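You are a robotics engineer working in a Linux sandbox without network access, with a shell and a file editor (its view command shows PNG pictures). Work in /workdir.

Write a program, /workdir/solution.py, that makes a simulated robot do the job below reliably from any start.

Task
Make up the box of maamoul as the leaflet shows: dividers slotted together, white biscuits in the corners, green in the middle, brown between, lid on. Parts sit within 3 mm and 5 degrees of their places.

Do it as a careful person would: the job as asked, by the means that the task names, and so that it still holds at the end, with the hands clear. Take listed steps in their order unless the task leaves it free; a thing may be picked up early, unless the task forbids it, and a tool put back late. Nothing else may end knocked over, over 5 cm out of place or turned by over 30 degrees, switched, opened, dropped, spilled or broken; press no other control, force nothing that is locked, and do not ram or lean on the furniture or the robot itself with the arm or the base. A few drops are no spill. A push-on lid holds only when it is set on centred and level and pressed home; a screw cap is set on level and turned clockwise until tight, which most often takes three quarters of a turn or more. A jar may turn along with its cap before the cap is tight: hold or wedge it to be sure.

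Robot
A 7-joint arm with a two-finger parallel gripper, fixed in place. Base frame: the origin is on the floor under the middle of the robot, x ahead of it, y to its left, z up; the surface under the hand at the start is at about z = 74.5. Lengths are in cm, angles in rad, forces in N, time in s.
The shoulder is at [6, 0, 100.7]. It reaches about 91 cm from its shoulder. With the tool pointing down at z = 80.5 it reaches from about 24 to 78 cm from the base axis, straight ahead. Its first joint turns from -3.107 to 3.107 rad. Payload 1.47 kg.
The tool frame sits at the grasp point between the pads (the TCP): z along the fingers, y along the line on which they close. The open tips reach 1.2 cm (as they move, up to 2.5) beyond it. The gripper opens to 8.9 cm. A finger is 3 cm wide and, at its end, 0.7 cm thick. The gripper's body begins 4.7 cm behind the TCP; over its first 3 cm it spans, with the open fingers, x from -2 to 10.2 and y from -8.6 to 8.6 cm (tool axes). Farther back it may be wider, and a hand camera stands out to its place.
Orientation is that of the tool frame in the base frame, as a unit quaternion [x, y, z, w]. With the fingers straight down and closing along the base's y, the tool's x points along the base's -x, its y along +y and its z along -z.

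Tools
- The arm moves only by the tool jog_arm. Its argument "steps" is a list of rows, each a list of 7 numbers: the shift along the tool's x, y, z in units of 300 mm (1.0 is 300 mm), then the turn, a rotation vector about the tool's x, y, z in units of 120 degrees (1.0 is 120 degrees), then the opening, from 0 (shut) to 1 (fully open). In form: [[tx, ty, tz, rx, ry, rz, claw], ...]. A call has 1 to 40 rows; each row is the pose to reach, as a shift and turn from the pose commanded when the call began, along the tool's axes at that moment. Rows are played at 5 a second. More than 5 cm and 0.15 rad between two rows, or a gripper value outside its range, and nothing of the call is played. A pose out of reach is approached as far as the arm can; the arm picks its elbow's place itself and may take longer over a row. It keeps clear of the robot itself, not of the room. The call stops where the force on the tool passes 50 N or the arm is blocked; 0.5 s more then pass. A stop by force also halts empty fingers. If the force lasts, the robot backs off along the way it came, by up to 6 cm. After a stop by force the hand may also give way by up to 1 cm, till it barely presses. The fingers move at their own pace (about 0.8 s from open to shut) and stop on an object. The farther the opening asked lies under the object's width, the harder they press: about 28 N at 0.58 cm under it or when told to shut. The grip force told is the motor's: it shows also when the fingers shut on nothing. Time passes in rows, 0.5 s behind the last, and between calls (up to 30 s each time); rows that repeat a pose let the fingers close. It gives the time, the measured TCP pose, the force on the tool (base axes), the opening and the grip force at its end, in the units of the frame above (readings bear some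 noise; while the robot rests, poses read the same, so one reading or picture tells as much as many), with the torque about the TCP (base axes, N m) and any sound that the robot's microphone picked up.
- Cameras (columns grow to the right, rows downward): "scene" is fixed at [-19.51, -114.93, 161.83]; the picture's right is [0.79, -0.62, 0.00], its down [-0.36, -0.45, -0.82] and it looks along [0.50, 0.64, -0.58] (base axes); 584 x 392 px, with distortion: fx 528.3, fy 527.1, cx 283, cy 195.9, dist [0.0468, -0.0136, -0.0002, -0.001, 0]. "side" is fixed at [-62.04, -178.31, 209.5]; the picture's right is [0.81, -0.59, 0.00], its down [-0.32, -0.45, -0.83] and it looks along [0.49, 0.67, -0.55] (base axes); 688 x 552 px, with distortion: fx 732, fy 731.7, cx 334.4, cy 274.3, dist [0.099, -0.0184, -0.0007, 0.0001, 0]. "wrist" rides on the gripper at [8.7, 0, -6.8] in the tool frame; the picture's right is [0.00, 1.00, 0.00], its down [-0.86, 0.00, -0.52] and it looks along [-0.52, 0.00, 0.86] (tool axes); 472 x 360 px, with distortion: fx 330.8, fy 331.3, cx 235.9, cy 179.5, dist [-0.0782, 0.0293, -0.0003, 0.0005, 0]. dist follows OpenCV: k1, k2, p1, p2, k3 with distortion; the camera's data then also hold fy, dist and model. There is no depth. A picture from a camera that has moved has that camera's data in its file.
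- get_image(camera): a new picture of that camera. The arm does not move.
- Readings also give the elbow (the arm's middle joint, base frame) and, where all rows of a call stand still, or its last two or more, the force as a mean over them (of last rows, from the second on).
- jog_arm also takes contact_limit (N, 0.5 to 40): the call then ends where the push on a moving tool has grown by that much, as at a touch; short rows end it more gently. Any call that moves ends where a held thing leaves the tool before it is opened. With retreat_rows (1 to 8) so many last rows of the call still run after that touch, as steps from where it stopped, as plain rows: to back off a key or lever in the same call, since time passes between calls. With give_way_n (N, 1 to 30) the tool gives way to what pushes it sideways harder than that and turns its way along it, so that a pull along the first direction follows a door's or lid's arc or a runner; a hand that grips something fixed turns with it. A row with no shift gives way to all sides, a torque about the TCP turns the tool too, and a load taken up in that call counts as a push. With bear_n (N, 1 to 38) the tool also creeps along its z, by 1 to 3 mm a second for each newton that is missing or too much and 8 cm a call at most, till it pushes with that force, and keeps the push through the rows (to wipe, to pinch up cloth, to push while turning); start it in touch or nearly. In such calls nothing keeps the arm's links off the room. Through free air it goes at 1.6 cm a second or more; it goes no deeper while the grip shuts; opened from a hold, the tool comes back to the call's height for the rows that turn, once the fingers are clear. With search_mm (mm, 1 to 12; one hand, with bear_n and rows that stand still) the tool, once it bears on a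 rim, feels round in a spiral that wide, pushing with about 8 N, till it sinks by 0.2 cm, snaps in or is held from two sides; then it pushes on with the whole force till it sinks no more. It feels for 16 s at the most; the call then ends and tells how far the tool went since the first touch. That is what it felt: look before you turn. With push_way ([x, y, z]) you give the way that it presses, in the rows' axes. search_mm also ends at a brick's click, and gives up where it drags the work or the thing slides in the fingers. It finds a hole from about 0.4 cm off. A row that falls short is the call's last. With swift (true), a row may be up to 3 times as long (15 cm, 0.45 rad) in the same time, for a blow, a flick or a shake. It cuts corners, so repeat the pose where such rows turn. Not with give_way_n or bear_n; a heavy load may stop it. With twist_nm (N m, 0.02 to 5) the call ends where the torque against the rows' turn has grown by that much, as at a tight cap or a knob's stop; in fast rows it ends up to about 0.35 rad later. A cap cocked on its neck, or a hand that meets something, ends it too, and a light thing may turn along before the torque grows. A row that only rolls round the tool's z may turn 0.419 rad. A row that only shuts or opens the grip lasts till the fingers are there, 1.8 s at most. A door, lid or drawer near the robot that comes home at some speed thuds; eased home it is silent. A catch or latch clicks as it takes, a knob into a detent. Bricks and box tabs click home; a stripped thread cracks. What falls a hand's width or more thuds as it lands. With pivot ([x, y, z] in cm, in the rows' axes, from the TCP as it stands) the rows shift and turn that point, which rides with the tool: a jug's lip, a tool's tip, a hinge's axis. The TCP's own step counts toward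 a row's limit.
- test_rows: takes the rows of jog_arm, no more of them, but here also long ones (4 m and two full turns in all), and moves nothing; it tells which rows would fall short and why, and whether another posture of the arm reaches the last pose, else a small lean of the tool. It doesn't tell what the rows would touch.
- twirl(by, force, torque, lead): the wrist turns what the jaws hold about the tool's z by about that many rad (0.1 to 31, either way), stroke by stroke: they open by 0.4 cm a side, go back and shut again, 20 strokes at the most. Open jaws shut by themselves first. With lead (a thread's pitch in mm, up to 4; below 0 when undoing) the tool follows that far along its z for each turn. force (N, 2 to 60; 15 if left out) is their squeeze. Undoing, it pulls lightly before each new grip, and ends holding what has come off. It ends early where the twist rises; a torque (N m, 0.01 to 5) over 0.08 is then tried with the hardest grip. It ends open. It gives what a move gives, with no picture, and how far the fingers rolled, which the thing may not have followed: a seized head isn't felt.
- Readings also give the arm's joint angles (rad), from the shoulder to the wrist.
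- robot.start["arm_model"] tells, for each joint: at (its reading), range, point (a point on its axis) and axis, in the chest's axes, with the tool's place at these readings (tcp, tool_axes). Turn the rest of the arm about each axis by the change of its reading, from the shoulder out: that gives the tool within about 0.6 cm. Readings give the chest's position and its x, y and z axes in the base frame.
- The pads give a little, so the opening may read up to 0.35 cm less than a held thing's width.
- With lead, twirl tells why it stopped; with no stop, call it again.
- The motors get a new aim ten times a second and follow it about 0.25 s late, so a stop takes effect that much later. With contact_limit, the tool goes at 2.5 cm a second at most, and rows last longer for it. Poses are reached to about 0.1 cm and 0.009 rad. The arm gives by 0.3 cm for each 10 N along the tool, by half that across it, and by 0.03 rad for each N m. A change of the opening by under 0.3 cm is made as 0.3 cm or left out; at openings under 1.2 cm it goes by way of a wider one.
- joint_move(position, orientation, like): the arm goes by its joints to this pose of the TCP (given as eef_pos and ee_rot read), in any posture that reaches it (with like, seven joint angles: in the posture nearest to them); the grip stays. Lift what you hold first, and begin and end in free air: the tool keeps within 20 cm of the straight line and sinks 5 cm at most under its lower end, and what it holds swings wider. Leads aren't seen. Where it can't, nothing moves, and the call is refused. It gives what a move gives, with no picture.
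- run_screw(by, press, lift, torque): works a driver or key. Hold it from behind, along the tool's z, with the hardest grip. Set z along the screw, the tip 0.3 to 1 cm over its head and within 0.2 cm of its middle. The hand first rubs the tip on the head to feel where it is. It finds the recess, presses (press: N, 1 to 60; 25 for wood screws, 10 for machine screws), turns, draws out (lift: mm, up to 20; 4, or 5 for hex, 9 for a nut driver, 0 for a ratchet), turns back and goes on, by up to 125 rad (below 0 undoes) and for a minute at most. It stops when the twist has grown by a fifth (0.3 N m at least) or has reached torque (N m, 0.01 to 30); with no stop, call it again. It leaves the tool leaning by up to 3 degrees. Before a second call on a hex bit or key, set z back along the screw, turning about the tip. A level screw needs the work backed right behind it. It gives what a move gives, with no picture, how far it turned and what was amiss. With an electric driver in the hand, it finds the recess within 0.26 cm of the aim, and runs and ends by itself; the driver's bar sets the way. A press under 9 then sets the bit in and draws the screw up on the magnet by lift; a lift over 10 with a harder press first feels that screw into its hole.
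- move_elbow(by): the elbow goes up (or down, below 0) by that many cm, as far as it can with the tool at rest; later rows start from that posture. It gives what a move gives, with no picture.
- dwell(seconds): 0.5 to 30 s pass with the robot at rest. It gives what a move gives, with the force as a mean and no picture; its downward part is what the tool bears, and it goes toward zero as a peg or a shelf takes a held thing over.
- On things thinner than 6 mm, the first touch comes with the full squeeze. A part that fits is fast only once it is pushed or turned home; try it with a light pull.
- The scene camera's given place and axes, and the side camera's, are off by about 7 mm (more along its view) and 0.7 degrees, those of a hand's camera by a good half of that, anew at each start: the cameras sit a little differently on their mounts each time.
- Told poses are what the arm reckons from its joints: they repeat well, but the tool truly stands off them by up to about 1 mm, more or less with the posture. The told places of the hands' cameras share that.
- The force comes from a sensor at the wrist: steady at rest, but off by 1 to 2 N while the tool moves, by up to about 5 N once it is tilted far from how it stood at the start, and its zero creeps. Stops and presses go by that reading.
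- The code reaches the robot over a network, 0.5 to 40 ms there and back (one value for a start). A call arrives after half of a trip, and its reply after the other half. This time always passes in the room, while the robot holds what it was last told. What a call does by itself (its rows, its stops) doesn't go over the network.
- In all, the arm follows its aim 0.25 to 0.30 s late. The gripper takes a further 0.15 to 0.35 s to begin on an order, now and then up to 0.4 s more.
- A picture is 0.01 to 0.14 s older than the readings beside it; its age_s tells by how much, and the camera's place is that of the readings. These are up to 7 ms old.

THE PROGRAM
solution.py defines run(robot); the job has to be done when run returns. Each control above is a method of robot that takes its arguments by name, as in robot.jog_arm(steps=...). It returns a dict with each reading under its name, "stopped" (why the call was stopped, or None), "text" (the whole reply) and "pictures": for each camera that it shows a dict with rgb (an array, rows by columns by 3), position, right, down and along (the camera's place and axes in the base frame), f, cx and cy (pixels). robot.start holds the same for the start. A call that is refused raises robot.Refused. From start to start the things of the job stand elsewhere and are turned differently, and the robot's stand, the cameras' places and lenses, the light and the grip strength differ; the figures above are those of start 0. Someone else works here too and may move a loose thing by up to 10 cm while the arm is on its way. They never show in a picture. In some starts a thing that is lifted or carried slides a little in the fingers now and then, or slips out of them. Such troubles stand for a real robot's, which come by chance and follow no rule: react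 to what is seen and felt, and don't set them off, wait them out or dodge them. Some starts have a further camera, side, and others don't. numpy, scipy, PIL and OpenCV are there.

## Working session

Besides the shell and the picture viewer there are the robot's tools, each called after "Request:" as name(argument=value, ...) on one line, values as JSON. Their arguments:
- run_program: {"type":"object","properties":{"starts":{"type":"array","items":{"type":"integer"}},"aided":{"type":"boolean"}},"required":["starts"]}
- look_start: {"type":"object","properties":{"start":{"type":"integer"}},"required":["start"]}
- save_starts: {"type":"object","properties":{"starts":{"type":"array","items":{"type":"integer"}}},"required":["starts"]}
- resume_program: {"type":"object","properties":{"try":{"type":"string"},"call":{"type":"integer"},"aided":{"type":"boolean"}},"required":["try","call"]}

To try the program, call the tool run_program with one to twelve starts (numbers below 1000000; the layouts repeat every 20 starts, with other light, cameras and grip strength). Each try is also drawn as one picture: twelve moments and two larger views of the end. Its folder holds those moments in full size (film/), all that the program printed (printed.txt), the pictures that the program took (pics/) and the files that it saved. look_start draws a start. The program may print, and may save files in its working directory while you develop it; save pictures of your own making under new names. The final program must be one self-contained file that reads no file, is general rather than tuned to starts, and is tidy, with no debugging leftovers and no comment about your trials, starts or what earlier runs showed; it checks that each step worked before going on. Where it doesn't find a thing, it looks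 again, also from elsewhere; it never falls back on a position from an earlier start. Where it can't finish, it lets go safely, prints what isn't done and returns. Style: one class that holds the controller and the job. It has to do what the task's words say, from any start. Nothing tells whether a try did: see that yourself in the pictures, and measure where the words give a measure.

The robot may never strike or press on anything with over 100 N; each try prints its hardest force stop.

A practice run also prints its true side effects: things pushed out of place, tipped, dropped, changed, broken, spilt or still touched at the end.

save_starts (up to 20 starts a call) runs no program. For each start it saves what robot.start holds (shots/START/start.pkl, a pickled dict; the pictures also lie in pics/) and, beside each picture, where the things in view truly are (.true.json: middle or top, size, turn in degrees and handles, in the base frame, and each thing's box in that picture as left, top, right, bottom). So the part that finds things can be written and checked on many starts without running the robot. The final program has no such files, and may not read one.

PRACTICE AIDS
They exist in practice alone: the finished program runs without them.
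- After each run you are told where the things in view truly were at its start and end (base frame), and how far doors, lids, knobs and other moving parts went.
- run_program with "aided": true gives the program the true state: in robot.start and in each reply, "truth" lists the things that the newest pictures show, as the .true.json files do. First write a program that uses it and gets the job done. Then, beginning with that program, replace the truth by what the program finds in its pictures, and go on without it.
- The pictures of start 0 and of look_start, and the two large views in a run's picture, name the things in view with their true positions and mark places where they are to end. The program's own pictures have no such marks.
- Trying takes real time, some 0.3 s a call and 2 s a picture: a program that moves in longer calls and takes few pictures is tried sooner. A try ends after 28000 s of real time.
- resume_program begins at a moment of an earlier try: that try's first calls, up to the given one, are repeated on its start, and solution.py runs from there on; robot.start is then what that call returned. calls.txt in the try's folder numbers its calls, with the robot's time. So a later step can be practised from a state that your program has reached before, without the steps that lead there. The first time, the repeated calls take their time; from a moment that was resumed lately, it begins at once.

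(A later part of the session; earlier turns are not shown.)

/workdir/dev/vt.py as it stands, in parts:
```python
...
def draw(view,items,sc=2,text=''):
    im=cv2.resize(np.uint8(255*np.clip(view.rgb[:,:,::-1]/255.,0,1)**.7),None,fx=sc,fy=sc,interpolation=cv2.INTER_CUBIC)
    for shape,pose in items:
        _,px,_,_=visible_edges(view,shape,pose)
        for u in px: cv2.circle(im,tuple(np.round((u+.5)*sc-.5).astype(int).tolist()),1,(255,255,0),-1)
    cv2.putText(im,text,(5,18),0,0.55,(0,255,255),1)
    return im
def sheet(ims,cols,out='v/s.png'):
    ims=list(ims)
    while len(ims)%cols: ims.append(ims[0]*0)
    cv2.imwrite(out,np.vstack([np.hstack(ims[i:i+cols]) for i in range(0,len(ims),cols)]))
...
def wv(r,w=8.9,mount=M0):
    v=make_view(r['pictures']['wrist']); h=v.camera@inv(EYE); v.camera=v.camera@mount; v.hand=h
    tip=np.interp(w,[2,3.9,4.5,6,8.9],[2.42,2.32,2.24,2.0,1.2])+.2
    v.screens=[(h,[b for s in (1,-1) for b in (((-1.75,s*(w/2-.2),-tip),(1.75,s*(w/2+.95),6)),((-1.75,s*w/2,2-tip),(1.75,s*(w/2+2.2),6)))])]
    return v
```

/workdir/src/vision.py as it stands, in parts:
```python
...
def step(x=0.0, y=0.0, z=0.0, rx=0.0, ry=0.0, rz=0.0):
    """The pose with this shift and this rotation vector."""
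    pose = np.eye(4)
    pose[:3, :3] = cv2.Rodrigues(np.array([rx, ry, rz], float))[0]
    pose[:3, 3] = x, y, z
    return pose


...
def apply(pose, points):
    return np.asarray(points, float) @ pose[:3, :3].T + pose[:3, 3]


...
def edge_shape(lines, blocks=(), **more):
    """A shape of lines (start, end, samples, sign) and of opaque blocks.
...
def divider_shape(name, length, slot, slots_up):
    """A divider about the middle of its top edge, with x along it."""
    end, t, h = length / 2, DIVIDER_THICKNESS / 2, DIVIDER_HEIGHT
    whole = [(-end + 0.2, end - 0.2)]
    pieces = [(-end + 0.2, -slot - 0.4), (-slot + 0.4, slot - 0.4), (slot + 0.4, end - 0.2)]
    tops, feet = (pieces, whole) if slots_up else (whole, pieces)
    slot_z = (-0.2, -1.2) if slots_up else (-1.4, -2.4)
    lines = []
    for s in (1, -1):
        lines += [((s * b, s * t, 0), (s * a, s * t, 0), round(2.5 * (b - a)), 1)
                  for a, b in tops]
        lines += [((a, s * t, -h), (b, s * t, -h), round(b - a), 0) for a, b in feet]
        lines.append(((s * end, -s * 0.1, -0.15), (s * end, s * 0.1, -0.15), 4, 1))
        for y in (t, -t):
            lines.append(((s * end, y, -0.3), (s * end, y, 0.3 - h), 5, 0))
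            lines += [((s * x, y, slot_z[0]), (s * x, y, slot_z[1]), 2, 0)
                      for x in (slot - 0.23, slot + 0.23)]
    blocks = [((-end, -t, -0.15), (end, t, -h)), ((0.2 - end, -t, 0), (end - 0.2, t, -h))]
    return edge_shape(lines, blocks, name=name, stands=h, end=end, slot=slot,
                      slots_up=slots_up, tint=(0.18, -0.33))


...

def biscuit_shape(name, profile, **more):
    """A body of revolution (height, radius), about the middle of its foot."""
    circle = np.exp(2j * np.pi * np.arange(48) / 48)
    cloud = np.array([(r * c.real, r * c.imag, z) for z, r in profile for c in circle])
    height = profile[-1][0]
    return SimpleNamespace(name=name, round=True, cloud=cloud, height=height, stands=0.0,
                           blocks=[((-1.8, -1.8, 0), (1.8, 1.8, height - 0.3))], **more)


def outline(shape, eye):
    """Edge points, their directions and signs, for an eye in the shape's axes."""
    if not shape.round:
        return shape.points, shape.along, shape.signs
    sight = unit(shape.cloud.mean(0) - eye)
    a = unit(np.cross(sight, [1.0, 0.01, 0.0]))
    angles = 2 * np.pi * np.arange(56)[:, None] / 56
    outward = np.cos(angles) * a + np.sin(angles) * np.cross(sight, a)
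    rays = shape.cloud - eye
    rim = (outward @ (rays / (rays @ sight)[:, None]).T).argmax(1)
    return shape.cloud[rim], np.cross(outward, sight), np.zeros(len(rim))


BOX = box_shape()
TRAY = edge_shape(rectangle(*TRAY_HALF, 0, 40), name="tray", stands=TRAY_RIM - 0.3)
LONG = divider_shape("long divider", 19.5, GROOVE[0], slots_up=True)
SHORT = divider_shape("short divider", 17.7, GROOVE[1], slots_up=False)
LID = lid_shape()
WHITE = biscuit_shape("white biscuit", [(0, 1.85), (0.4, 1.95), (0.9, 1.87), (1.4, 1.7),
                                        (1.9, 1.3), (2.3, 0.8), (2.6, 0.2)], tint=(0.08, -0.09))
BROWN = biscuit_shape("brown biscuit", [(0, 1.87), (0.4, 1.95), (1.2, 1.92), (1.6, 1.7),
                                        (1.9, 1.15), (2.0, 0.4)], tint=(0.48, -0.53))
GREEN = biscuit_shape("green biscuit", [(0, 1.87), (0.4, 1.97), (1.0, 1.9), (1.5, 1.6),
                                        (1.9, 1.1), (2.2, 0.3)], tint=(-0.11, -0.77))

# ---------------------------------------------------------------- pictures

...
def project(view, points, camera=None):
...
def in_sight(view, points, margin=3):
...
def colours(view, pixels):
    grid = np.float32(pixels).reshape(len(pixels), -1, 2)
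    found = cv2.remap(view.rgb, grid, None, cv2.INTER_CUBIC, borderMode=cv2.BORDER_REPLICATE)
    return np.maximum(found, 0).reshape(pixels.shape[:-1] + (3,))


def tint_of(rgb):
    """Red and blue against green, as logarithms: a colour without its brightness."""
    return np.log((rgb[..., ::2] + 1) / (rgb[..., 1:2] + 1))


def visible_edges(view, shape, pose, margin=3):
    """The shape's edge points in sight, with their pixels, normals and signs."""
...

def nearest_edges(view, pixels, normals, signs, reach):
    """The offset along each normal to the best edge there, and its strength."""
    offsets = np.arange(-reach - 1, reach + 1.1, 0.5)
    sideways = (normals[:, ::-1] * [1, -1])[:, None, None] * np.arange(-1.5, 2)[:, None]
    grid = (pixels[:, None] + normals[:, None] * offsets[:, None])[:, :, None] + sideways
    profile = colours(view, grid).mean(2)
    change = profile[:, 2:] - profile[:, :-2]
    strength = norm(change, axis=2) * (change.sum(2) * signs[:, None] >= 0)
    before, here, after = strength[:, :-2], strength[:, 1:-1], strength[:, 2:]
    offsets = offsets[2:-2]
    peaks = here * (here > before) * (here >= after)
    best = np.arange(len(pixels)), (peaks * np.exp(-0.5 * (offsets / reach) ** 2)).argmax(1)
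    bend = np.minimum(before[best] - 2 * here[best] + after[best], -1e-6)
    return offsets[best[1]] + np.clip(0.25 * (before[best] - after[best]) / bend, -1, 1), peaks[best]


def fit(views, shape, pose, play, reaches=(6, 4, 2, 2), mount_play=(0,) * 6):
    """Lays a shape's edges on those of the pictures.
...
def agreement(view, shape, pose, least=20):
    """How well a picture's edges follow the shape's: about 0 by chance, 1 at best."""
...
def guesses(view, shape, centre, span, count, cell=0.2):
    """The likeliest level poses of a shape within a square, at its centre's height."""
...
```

View /workdir/v/s.png

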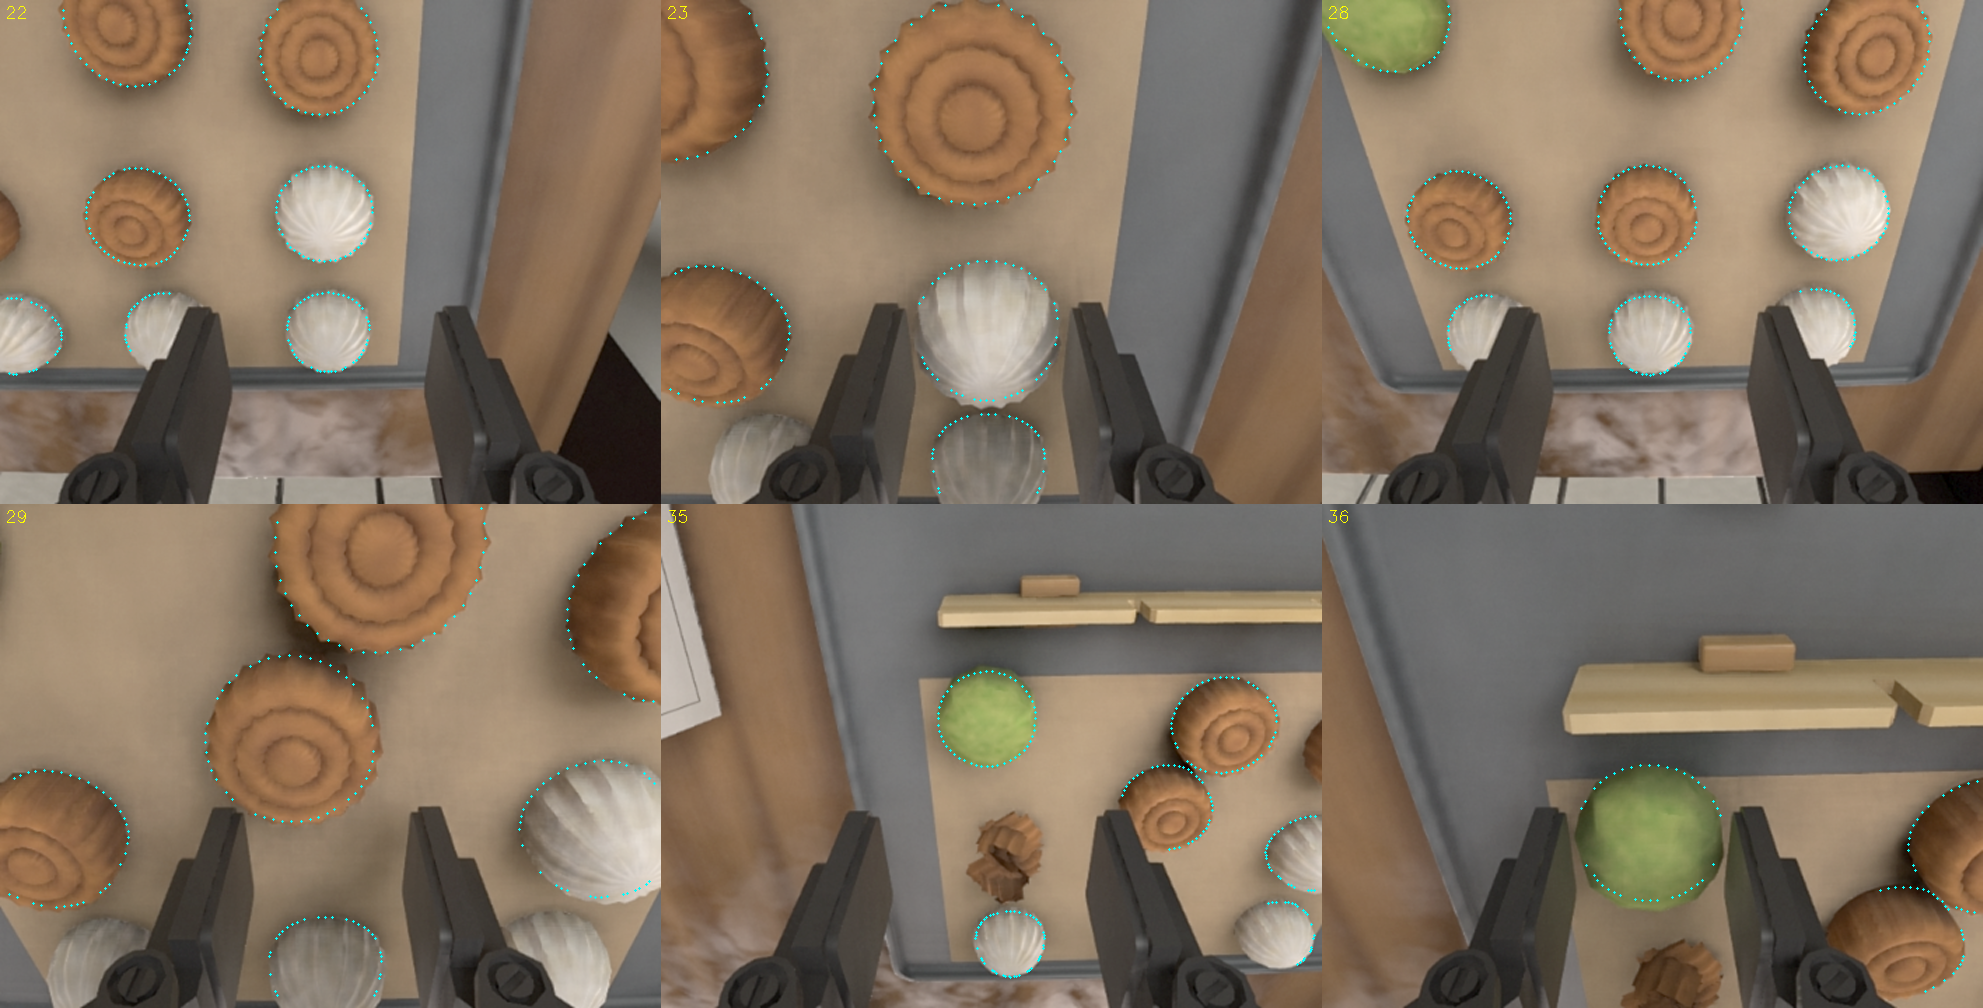

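```bash
cd /workdir && cat > /tmp/t4.py <<'E'
import sys; sys.path.insert(0,'/workdir/dev')
from vt import *
from scipy.optimize import least_squares
L4=pickle.load(open('runs/004_start0/log.pkl','rb')); L2=pickle.load(open('runs/002_start0/log.pkl','rb')); L6=pickle.load(open('runs/006_start0/log.pkl','rb')); L3=pickle.load(open('runs/003_start0/log.pkl','rb'))
pics=[(L4[i][1],w) for i,w in ((0,8.9),(1,2),(22,5.5),(23,4.5),(28,5.5),(29,4.5),(35,5.5),(36,4.5))]+[(L2[i][1],8.9) for i in (9,10,15,16)]+[(L6[i][1],w) for i,w in ((12,5.5),(23,5.5),(34,5.5),(13,4),(24,4),(35,4))]
for name,s,H in (('walnut maamoul',WHITE,2.6),('date maamoul',BROWN,2.0),('pistachio maamoul',GREEN,2.2)):
    hs=H*np.array([0,.2,.4,.6,.75,.9,1.0]); rr=np.array([1.9,1.98,1.95,1.85,1.65,1.2,.6])
    for reach in (7,5,4,3):
        sh=biscuit_shape('x',list(zip(hs,rr))); obs=[]
        for r,w in pics:
            v=wv(r,w)
            for x in r['truth']:
                if x['name']==name and x['tilt']==0 and x['size'][0]==4.0:
                    p=step(*x['centre'][:2],x['foot_top_z'][0]); P,px,n,sg=visible_edges(v,sh,p)
                    if len(P)>25:
                        o,st=nearest_edges(v,px,n,sg,reach); obs.append((v,p,((px+n*o[:,None])*n).sum(1),n,np.clip(st/15,0,1)))
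        def res(z):
            c=biscuit_shape('x',list(zip(hs*z[-1],z[:-1]))).cloud; out=[]
            for v,p,e,n,wt in obs:
                q=project(v,apply(p,c))@n.T; mid=q.mean(0); m=np.where(e>mid,q.max(0),q.min(0)); out.append((m-e)*wt)
            return np.r_[np.concatenate(out),3*np.diff(np.diff(z[:-1])/np.diff(hs))[:3]]
        z=least_squares(res,np.r_[rr,1],loss='cauchy',f_scale=1.0); rr=z.x[:-1]; hs=hs*z.x[-1]
    print(name,len(obs),[(round(a,2),round(b,2)) for a,b in zip(hs.tolist(),rr.tolist())],np.median(abs(z.fun)))
    sh=biscuit_shape('x',list(zip(hs,rr)))
    D=np.array([np.r_[(fit([v],sh,p,[1,1,.01,0,0,0])[0]-p)[:2,3],(fit([v],sh,p,[1,1,1,0,0,0])[0]-p)[:3,3],len(e)] for v,p,e,_,_ in obs]); k=D[:,-1]>45
    print(np.sqrt((D[k]**2).mean(0)),abs(D[k]).max(0),np.sqrt((D[~k]**2).mean(0)))
E
python3 /tmp/t4.py
```

```text
walnut maamoul 36 [(0.0, 1.78), (0.51, 1.92), (1.02, 1.89), (1.53, 1.76), (1.91, 1.52), (2.3, -1.16), (2.55, 0.76)] 0.7698965172533647
[ 0.076  0.08   0.163  0.451  0.302 55.415] [ 0.124  0.16   0.411  1.024  0.811 56.   ] [ 0.098  0.099  0.283  0.352  0.322 32.399]
date maamoul 50 [(0.0, 1.85), (0.47, 1.98), (0.93, 1.98), (1.4, 1.89), (1.75, 1.75), (2.1, -0.32), (2.34, 0.19)] 0.627870760298606
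[ 0.072  0.068  0.064  0.116  0.117 55.068] [ 0.14   0.167  0.112  0.25   0.258 56.   ] [ 0.044  0.063  0.072  0.088  0.121 35.247]
pistachio maamoul 12 [(0.0, 1.83), (0.46, 1.91), (0.92, 1.97), (1.39, 1.84), (1.73, 1.74), (2.08, 1.37), (2.31, 0.6)] 0.7214399131120552
[ 0.094  0.076  0.111  0.117  0.06  54.956] [ 0.129  0.116  0.209  0.226  0.121 56.   ] [ 0.07   0.021  0.089  0.02   0.076 32.661]
```

```bash
cd /workdir && python3 - <<'E'
s=open('/tmp/t4.py').read()
s=s.replace("hs=H*np.array([0,.2,.4,.6,.75,.9,1.0]); rr=np.array([1.9,1.98,1.95,1.85,1.65,1.2,.6])","""def prof(z):
        a=np.radians([0,15,30,45,60,75,88]); return np.r_[0,.4+(z[1]-.4)*np.sin(a)**z[2]],np.r_[z[4],z[0]*np.cos(a)**z[3]]
    zz=np.array([1.96,H,.8,.6,1.85,0,0,0]); hs,rr=prof(zz)""")
s=s.replace("c=biscuit_shape('x',list(zip(hs*z[-1],z[:-1]))).cloud","c=biscuit_shape('x',list(zip(*prof(z)))).cloud+z[5:]")
s=s.replace("3*np.diff(np.diff(z[:-1])/np.diff(hs))[:3]","[(z[1]-H)*10]*20,[z[7]*10]*20")
s=s.replace("z=least_squares(res,np.r_[rr,1],loss='cauchy',f_scale=1.0); rr=z.x[:-1]; hs=hs*z.x[-1]","z=least_squares(res,zz,loss='cauchy',f_scale=1.0); zz=z.x; hs,rr=prof(zz)")
s=s.replace("print(name,len(obs),","print(name,zz,len(obs),")
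s+="""
    IM=globals().setdefault('IM',[]); o=sorted([o for o in obs if len(o[2])>35],key=lambda o:norm(o[0].camera[:3,3]-o[1][:3,3]))[:8]
    for v,p,*_ in o:
        q=fit([v],sh,p,[1,1,.01,0,0,0])[0]; im=draw(v,[(sh,q)],2); c=project(v,q[:3,3]+[0,0,1])*2; IM.append(cv2.getRectSubPix(im,(240,240),(float(c[0]),float(c[1]))))
sheet(IM,8)
"""
open('/tmp/t5.py','w').write(s)
E
python3 /tmp/t5.py
```

```text
walnut maamoul [ 1.933  2.625  0.747  0.997  1.789 -0.063 -0.021  0.018] 37 [(0.0, 1.79), (0.4, 1.93), (1.21, 1.87), (1.73, 1.67), (2.12, 1.37), (2.4, 0.97), (2.57, 0.5), (2.62, 0.07)] 0.599285491625964
[ 0.079  0.09   0.176  0.402  0.317 55.61 ] [ 0.138  0.22   0.574  0.895  0.951 56.   ] [ 0.102  0.096  0.133  0.264  0.21  31.695]
date maamoul [ 1.978  1.995  0.521  0.399  1.863 -0.031 -0.058  0.084] 52 [(0.0, 1.86), (0.4, 1.98), (1.19, 1.95), (1.51, 1.87), (1.73, 1.72), (1.88, 1.5), (1.97, 1.15), (1.99, 0.52)] 0.5791658778524607
[ 0.082  0.072  0.07   0.14   0.173 55.294] [ 0.165  0.187  0.139  0.265  0.306 56.   ] [ 0.057  0.07   0.087  0.086  0.15  34.941]
pistachio maamoul [ 1.974  2.212  0.752  0.438  1.8   -0.078  0.01   0.008] 12 [(0.0, 1.8), (0.4, 1.97), (1.06, 1.94), (1.48, 1.85), (1.8, 1.7), (2.03, 1.46), (2.17, 1.09), (2.21, 0.45)] 0.46580136658684546
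[ 0.1    0.076  0.124  0.138  0.078 55.064] [ 0.141  0.112  0.21   0.294  0.144 56.   ] [ 0.094  0.02   0.156  0.039  0.082 32.871]/tmp/t5.py:8: RuntimeWarning: divide by zero encountered in power
  a=np.radians([0,15,30,45,60,75,88]); return np.r_[0,.4+(z[1]-.4)*np.sin(a)**z[2]],np.r_[z[4],z[0]*np.cos(a)**z[3]]
/workdir/src/vision.py:40: RuntimeWarning: invalid value encountered in matmul
  return np.asarray(points, float) @ pose[:3, :3].T + pose[:3, 3]
```

View /workdir/v/s.png

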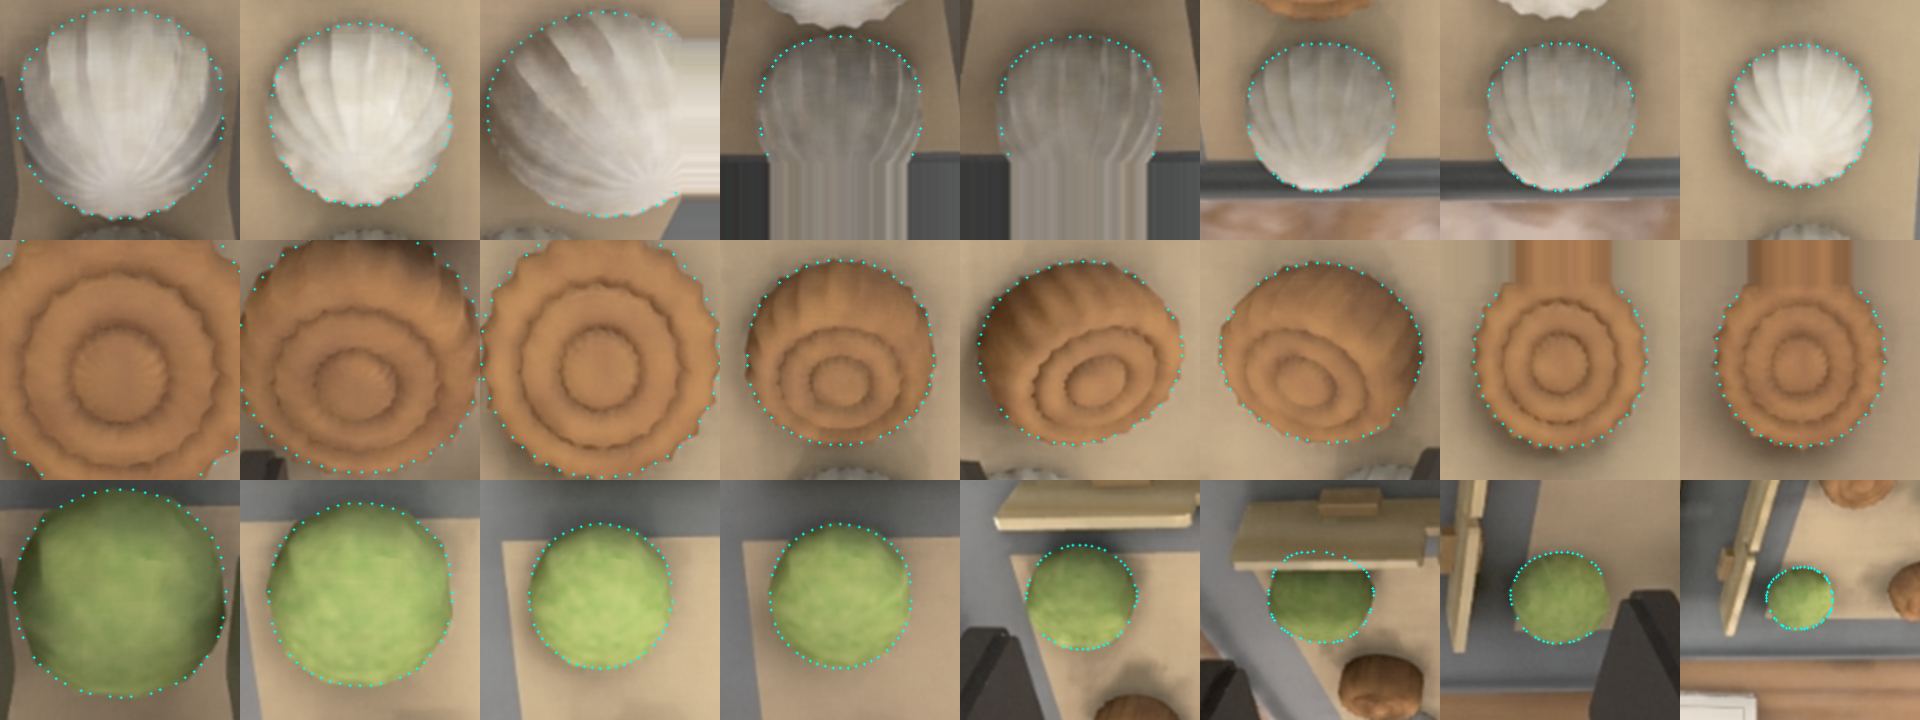

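```bash
cd /workdir && python3 - <<'E'
s=open('src/vision.py').read()
a=s.index('WHITE = biscuit_shape'); b=s.index('# ---------------------------------------------------------------- pictures')
s=s[:a]+'''WHITE = biscuit_shape("white biscuit", (0, 0.4, 1.2, 1.73, 2.12, 2.4, 2.6),
                      (1.79, 1.93, 1.87, 1.67, 1.37, 0.97, 0.4), tint=(0.08, -0.09), held_at=0.75)
BROWN = biscuit_shape("brown biscuit", (0, 0.4, 1.2, 1.55, 1.8, 1.95, 2.05),
                      (1.83, 1.98, 1.95, 1.87, 1.72, 1.5, 0.9), tint=(0.48, -0.53), held_at=0.9)
GREEN = biscuit_shape("green biscuit", (0, 0.4, 1.06, 1.48, 1.8, 2.03, 2.2),
                      (1.8, 1.97, 1.94, 1.85, 1.7, 1.46, 0.95), tint=(-0.11, -0.77), held_at=0.6)


'''+s[b:]
a=s.index('def biscuit_shape'); b=s.index('def outline')
s=s[:a]+'''def biscuit_shape(name, heights, radii, **more):
    """A body of revolution, about the middle of its foot."""
    circle = np.exp(2j * np.pi * np.arange(48) / 48)
    cloud = np.array([(r * c.real, r * c.imag, z) for z, r in zip(heights, radii) for c in circle])
    skin = np.array([(r * c.real, r * c.imag, 1.3) for r in (0.7, 1.4) for c in circle[::4]])
    return SimpleNamespace(name=name, round=True, cloud=cloud, skin=skin, stands=0.0,
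                           height=heights[-1], blocks=[((-1.9, -1.9, 0), (1.9, 1.9, 2))], **more)


'''+s[b:]
s=s.replace('''    return edge_shape(lines, blocks, name=name, stands=h, end=end, slot=slot,
                      slots_up=slots_up, tint=(0.18, -0.33))''','''    skin = np.array([(x, 0, 0) for a, b in pieces for x in np.linspace(a + 0.2, b - 0.2, 8)])
    return edge_shape(lines, blocks, name=name, stands=h, end=end, slot=slot, skin=skin,
                      slots_up=slots_up, tint=(0.18, -0.3))''')
s=s.replace('''def nearest_edges(view, pixels, normals, signs, reach):''','''def nearest_edges(view, pixels, normals, signs, reach, by_tint=False):''')
s=s.replace('''    profile = colours(view, grid).mean(2)
''','''    profile = colours(view, grid).mean(2)
    if by_tint:
        profile = np.dstack([150 * tint_of(profile), 0.3 * profile.mean(2)])
''')
s=s.replace("nearest_edges(view, pixels, normals, signs, reach)\n","nearest_edges(view, pixels, normals, signs, reach, shape.round)\n")
open('src/vision.py','w').write(s)
E
cat > /tmp/t6.py <<'E'
import sys; sys.path.insert(0,'/workdir/dev')
from vt import *
L4=pickle.load(open('runs/004_start0/log.pkl','rb')); L2=pickle.load(open('runs/002_start0/log.pkl','rb')); L6=pickle.load(open('runs/006_start0/log.pkl','rb')); L3=pickle.load(open('runs/003_start0/log.pkl','rb'))
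pics=[(L4[i][1],w) for i,w in ((0,8.9),(1,2),(22,5.5),(23,4.5),(28,5.5),(29,4.5),(35,5.5),(36,4.5))]+[(L2[i][1],8.9) for i in (9,10,15,16)]+[(L6[i][1],w) for i,w in ((12,5.5),(23,5.5),(34,5.5),(13,4),(24,4),(35,4))]
for name,sh in (('walnut maamoul',WHITE),('date maamoul',BROWN),('pistachio maamoul',GREEN)):
    D=[]
    for r,w in pics:
        v=wv(r,w)
        for x in r['truth']:
            if x['name']==name and x['tilt']==0 and x['size'][0]==4.0:
                p=step(*x['centre'][:2],x['foot_top_z'][0]); n=len(visible_edges(v,sh,p)[0])
                if n>35: q=fit([v],sh,p,[1,1,.01,0,0,0])[0]; D.append(np.r_[(q-p)[:2,3],(fit([v],sh,p,[1,1,1,0,0,0])[0]-p)[:3,3],agreement(v,sh,q)])
    D=np.array(D); print(name,D.mean(0),D.std(0),D.min(0))
# detection
for tag,r,w in [('4-0',L4[0][1],8.9)]+[(f'2-{i}',L2[i][1],8.9) for i in (6,7,8,9,10,11,12,13,14,15,16)]+[(f'3-{i}',L3[i][1],8.9) for i in (0,1,4)]+[('4-5',L4[5][1],.4),('4-10',L4[10][1],.4),('4-21',L4[21][1],2)]:
    v=wv(r,w); c=v.camera[:3,3]+v.camera[:3,2]*(76-v.camera[2,3])/v.camera[2,2]; out=tag+' '; t=time.time()
    for sh,z,n in ((BOX,79.1,2),(TRAY,75.5,2),(LID,76.2,2),(LONG,77.6,6),(SHORT,77.6,6),(BROWN,75,12)):
        G=guesses(v,sh,np.r_[c[:2],z],50,n); out+=f'| {sh.name} '
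        for g in G:
            q=fit([v],sh,g,[1,1,.02,0,0,0 if sh.round else .1])[0]; out+='%d '%(100*agreement(v,sh,q,len(sh.points)/4 if not sh.round else 40))
    print(out,'%.1fs'%(time.time()-t))
E
python3 /tmp/t6.py
```

```text
walnut maamoul [-0.077  0.037 -0.048  0.087 -0.006  0.549] [0.072 0.131 0.137 0.351 0.174 0.113] [-0.266 -0.132 -0.366 -0.571 -0.365  0.257]
date maamoul [-0.015  0.006  0.023  0.102 -0.117  0.69 ] [0.076 0.082 0.171 0.174 0.116 0.117] [-0.122 -0.158 -0.266 -0.155 -0.345  0.411]
pistachio maamoul [-0.052  0.017 -0.068  0.072 -0.001  0.716] [0.088 0.063 0.133 0.245 0.174 0.057] [-0.142 -0.114 -0.344 -0.181 -0.38   0.6  ]
4-0 | box 16 21 | tray 47 60 | lid -9 -6 | long divider 97 91 74 74 65 56 | short divider 91 90 69 63 73 64 | brown biscuit 60 61 76 71 71 54 76 17 35 28 37 31  0.7s
2-6 | box 79 26 | tray 73 69 | lid -8 -11 | long divider 90 51 49 42 56 36 | short divider 74 44 43 40 25 44 | brown biscuit 25 23 20 27 20 13 20 14 20 14 14 17  0.6s
2-7 | box 76 58 | tray 92 85 | lid -3 -3 | long divider 74 70 69 84 26 26 | short divider 77 67 79 29 10 25 | brown biscuit 20 19 14 12 14 8 11 15 5 12 11 18  0.6s
2-8 | box 82 34 | tray 82 78 | lid -10 -8 | long divider 35 16 25 28 12 8 | short divider 37 11 13 29 10 12 | brown biscuit 8 25 24 -9 23 11 -2 12 2 28 17 24  0.6s
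2-9 | box 30 27 | tray 89 67 | lid -10 -1 | long divider 92 90 63 60 53 63 | short divider 71 71 70 73 64 64 | brown biscuit 71 60 80 76 77 77 79 71 76 77 56 33  0.6s
2-10 | box 14 14 | tray 76 60 | lid -9 -2 | long divider 90 86 59 57 53 53 | short divider 72 61 66 70 68 56 | brown biscuit 77 55 30 77 74 82 83 74 24 56 77 30  0.7s
2-11 | box 18 14 | tray 89 80 | lid 96 54 | long divider 68 66 68 68 70 57 | short divider 91 91 72 71 61 62 | brown biscuit 29 29 24 17 24 23 27 19 16 20 20 23  0.7s
2-12 | box 26 30 | tray 74 87 | lid 78 47 | long divider 65 68 63 70 59 54 | short divider 85 85 68 73 58 59 | brown biscuit 29 27 23 17 0 22 10 16 20 22 26 19  0.7s
2-13 | box 16 18 | tray 94 94 | lid 98 59 | long divider 73 76 70 69 56 54 | short divider 91 41 91 68 28 54 | brown biscuit 24 22 26 30 1 26 19 16 24 14 15 14  0.6s
2-14 | box 27 31 | tray 86 91 | lid 89 48 | long divider 83 86 74 79 82 26 | short divider 89 89 63 89 69 61 | brown biscuit 25 27 29 19 33 20 11 17 3 15 -3 1  0.6s
2-15 | box 80 30 | tray 92 87 | lid -6 -4 | long divider 89 88 68 49 47 53 | short divider 81 82 65 74 67 56 | brown biscuit 77 82 48 83 81 77 81 82 84 75 75 36  0.7s
2-16 | box 80 33 | tray 91 84 | lid -12 -13 | long divider 92 89 80 61 50 71 | short divider 80 82 73 67 59 80 | brown biscuit 77 71 47 84 71 84 74 84 42 20 25 84  0.7s
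3-0 | box 82 36 | tray 62 58 | lid -13 -4 | long divider 50 61 75 24 90 55 | short divider 55 56 34 64 79 55 | brown biscuit 14 11 24 17 22 19 20 24 13 25 25 24  0.7s
3-1 | box 80 39 | tray 68 80 | lid -6 -5 | long divider 37 32 54 37 35 55 | short divider 23 45 27 37 26 26 | brown biscuit 31 22 13 11 21 16 11 26 20 16 19 16  0.6s
3-4 | box 79 19 | tray 83 87 | lid -5 -4 | long divider 58 55 41 54 51 19 | short divider 58 59 37 56 60 60 | brown biscuit 17 19 17 12 10 10 9 11 12 16 13 10  0.6s
4-5 | box 76 47 | tray 73 63 | lid -4 -2 | long divider 48 22 21 19 65 45 | short divider 23 45 25 19 42 43 | brown biscuit 33 10 14 1 32 30 22 29 18 10 10 19  0.6s
4-10 | box 73 32 | tray 77 75 | lid -2 -6 | long divider 61 54 50 45 45 50 | short divider 64 51 53 52 49 53 | brown biscuit 8 18 4 12 10 2 4 1 13 3 5 3  0.6s
4-21 | box 72 38 | tray 55 56 | lid -5 -1 | long divider 94 78 56 93 21 23 | short divider 91 93 76 63 92 19 | brown biscuit 34 20 30 21 28 8 9 33 4 29 20 18  0.7s
```

```bash
cd /workdir && cat > /tmp/t7.py <<'E'
import sys,json; sys.path.insert(0,'/workdir/dev')
from vt import *
K={'walnut maamoul':WHITE,'date maamoul':BROWN,'pistachio maamoul':GREEN,'long divider':LONG,'short divider':SHORT}
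out={k:[] for k in K}; ims=[]
for i in range(40):
    s=pickle.load(open(f'shots/{i}/start.pkl','rb')); v=wv(s,8.9,np.eye(4))
    P=np.array([(x,sg*4.45,z) for x in np.linspace(-.8,.8,6) for z in np.linspace(-.6,.6,6) for sg in (1,-1)])
    c=colours(v,project(v,apply(v.hand,P))); g=tint_of(np.median(c,0)); g2=tint_of(c.mean(0)); line=f'{i} {np.median(c,0).round()} {g2}'
    for x in json.load(open(f'shots/{i}/pics/000_wrist.true.json'))['things']:
        if x['name'] in K:
            sh=K[x['name']]; p=step(*x['centre'][:2],75+sh.stands,rz=np.radians(x['yaw']))
            if in_sight(v,apply(p,sh.skin),8).all():
                q=fit([v],sh,p,[1,1,.01,0,0,0])[0]
                if agreement(v,sh,q)>.6:
                    t=np.median(tint_of(colours(v,project(v,apply(q,sh.skin)))),0); out[x['name']].append(np.r_[t,t-g2])
    if i<12: print(line)
for k,o in out.items(): print(k,len(o),np.mean(o,0),np.std(o,0),np.min(o,0)[2:],np.max(o,0)[2:])
E
python3 /tmp/t7.py
```

```text
0 [44. 41. 36.] [ 0.08  -0.107]
1 [34. 30. 25.] [ 0.1   -0.114]
2 [37. 34. 31.] [ 0.083 -0.099]
3 [29. 28. 25.] [ 0.04  -0.096]
4 [34. 30. 26.] [ 0.127 -0.13 ]
5 [23. 20. 16.] [ 0.135 -0.201]
6 [28. 25. 24.] [ 0.078 -0.089]
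7 [30. 27. 23.] [ 0.1   -0.128]
8 [30. 34. 33.] [-0.079 -0.068]
9 [23. 23. 22.] [ 0.021 -0.023]
10 [29. 27. 26.] [ 0.06  -0.037]
11 [27. 25. 23.] [ 0.052 -0.082]
walnut maamoul 52 [ 0.041 -0.085 -0.061  0.042] [0.03  0.038 0.034 0.036] [-0.133 -0.023] [-0.002  0.121]
date maamoul 79 [ 0.438 -0.542  0.332 -0.411] [0.032 0.05  0.036 0.039] [ 0.26  -0.499] [ 0.401 -0.322]
pistachio maamoul 24 [-0.138 -0.769 -0.246 -0.633] [0.031 0.047 0.034 0.04 ] [-0.325 -0.724] [-0.2  -0.56]
long divider 44 [ 0.137 -0.298  0.03  -0.163] [0.033 0.051 0.042 0.062] [-0.051 -0.299] [ 0.108 -0.04 ]
short divider 19 [ 0.118 -0.281  0.011 -0.134] [0.029 0.044 0.05  0.04 ] [-0.121 -0.197] [ 0.075 -0.072]
```

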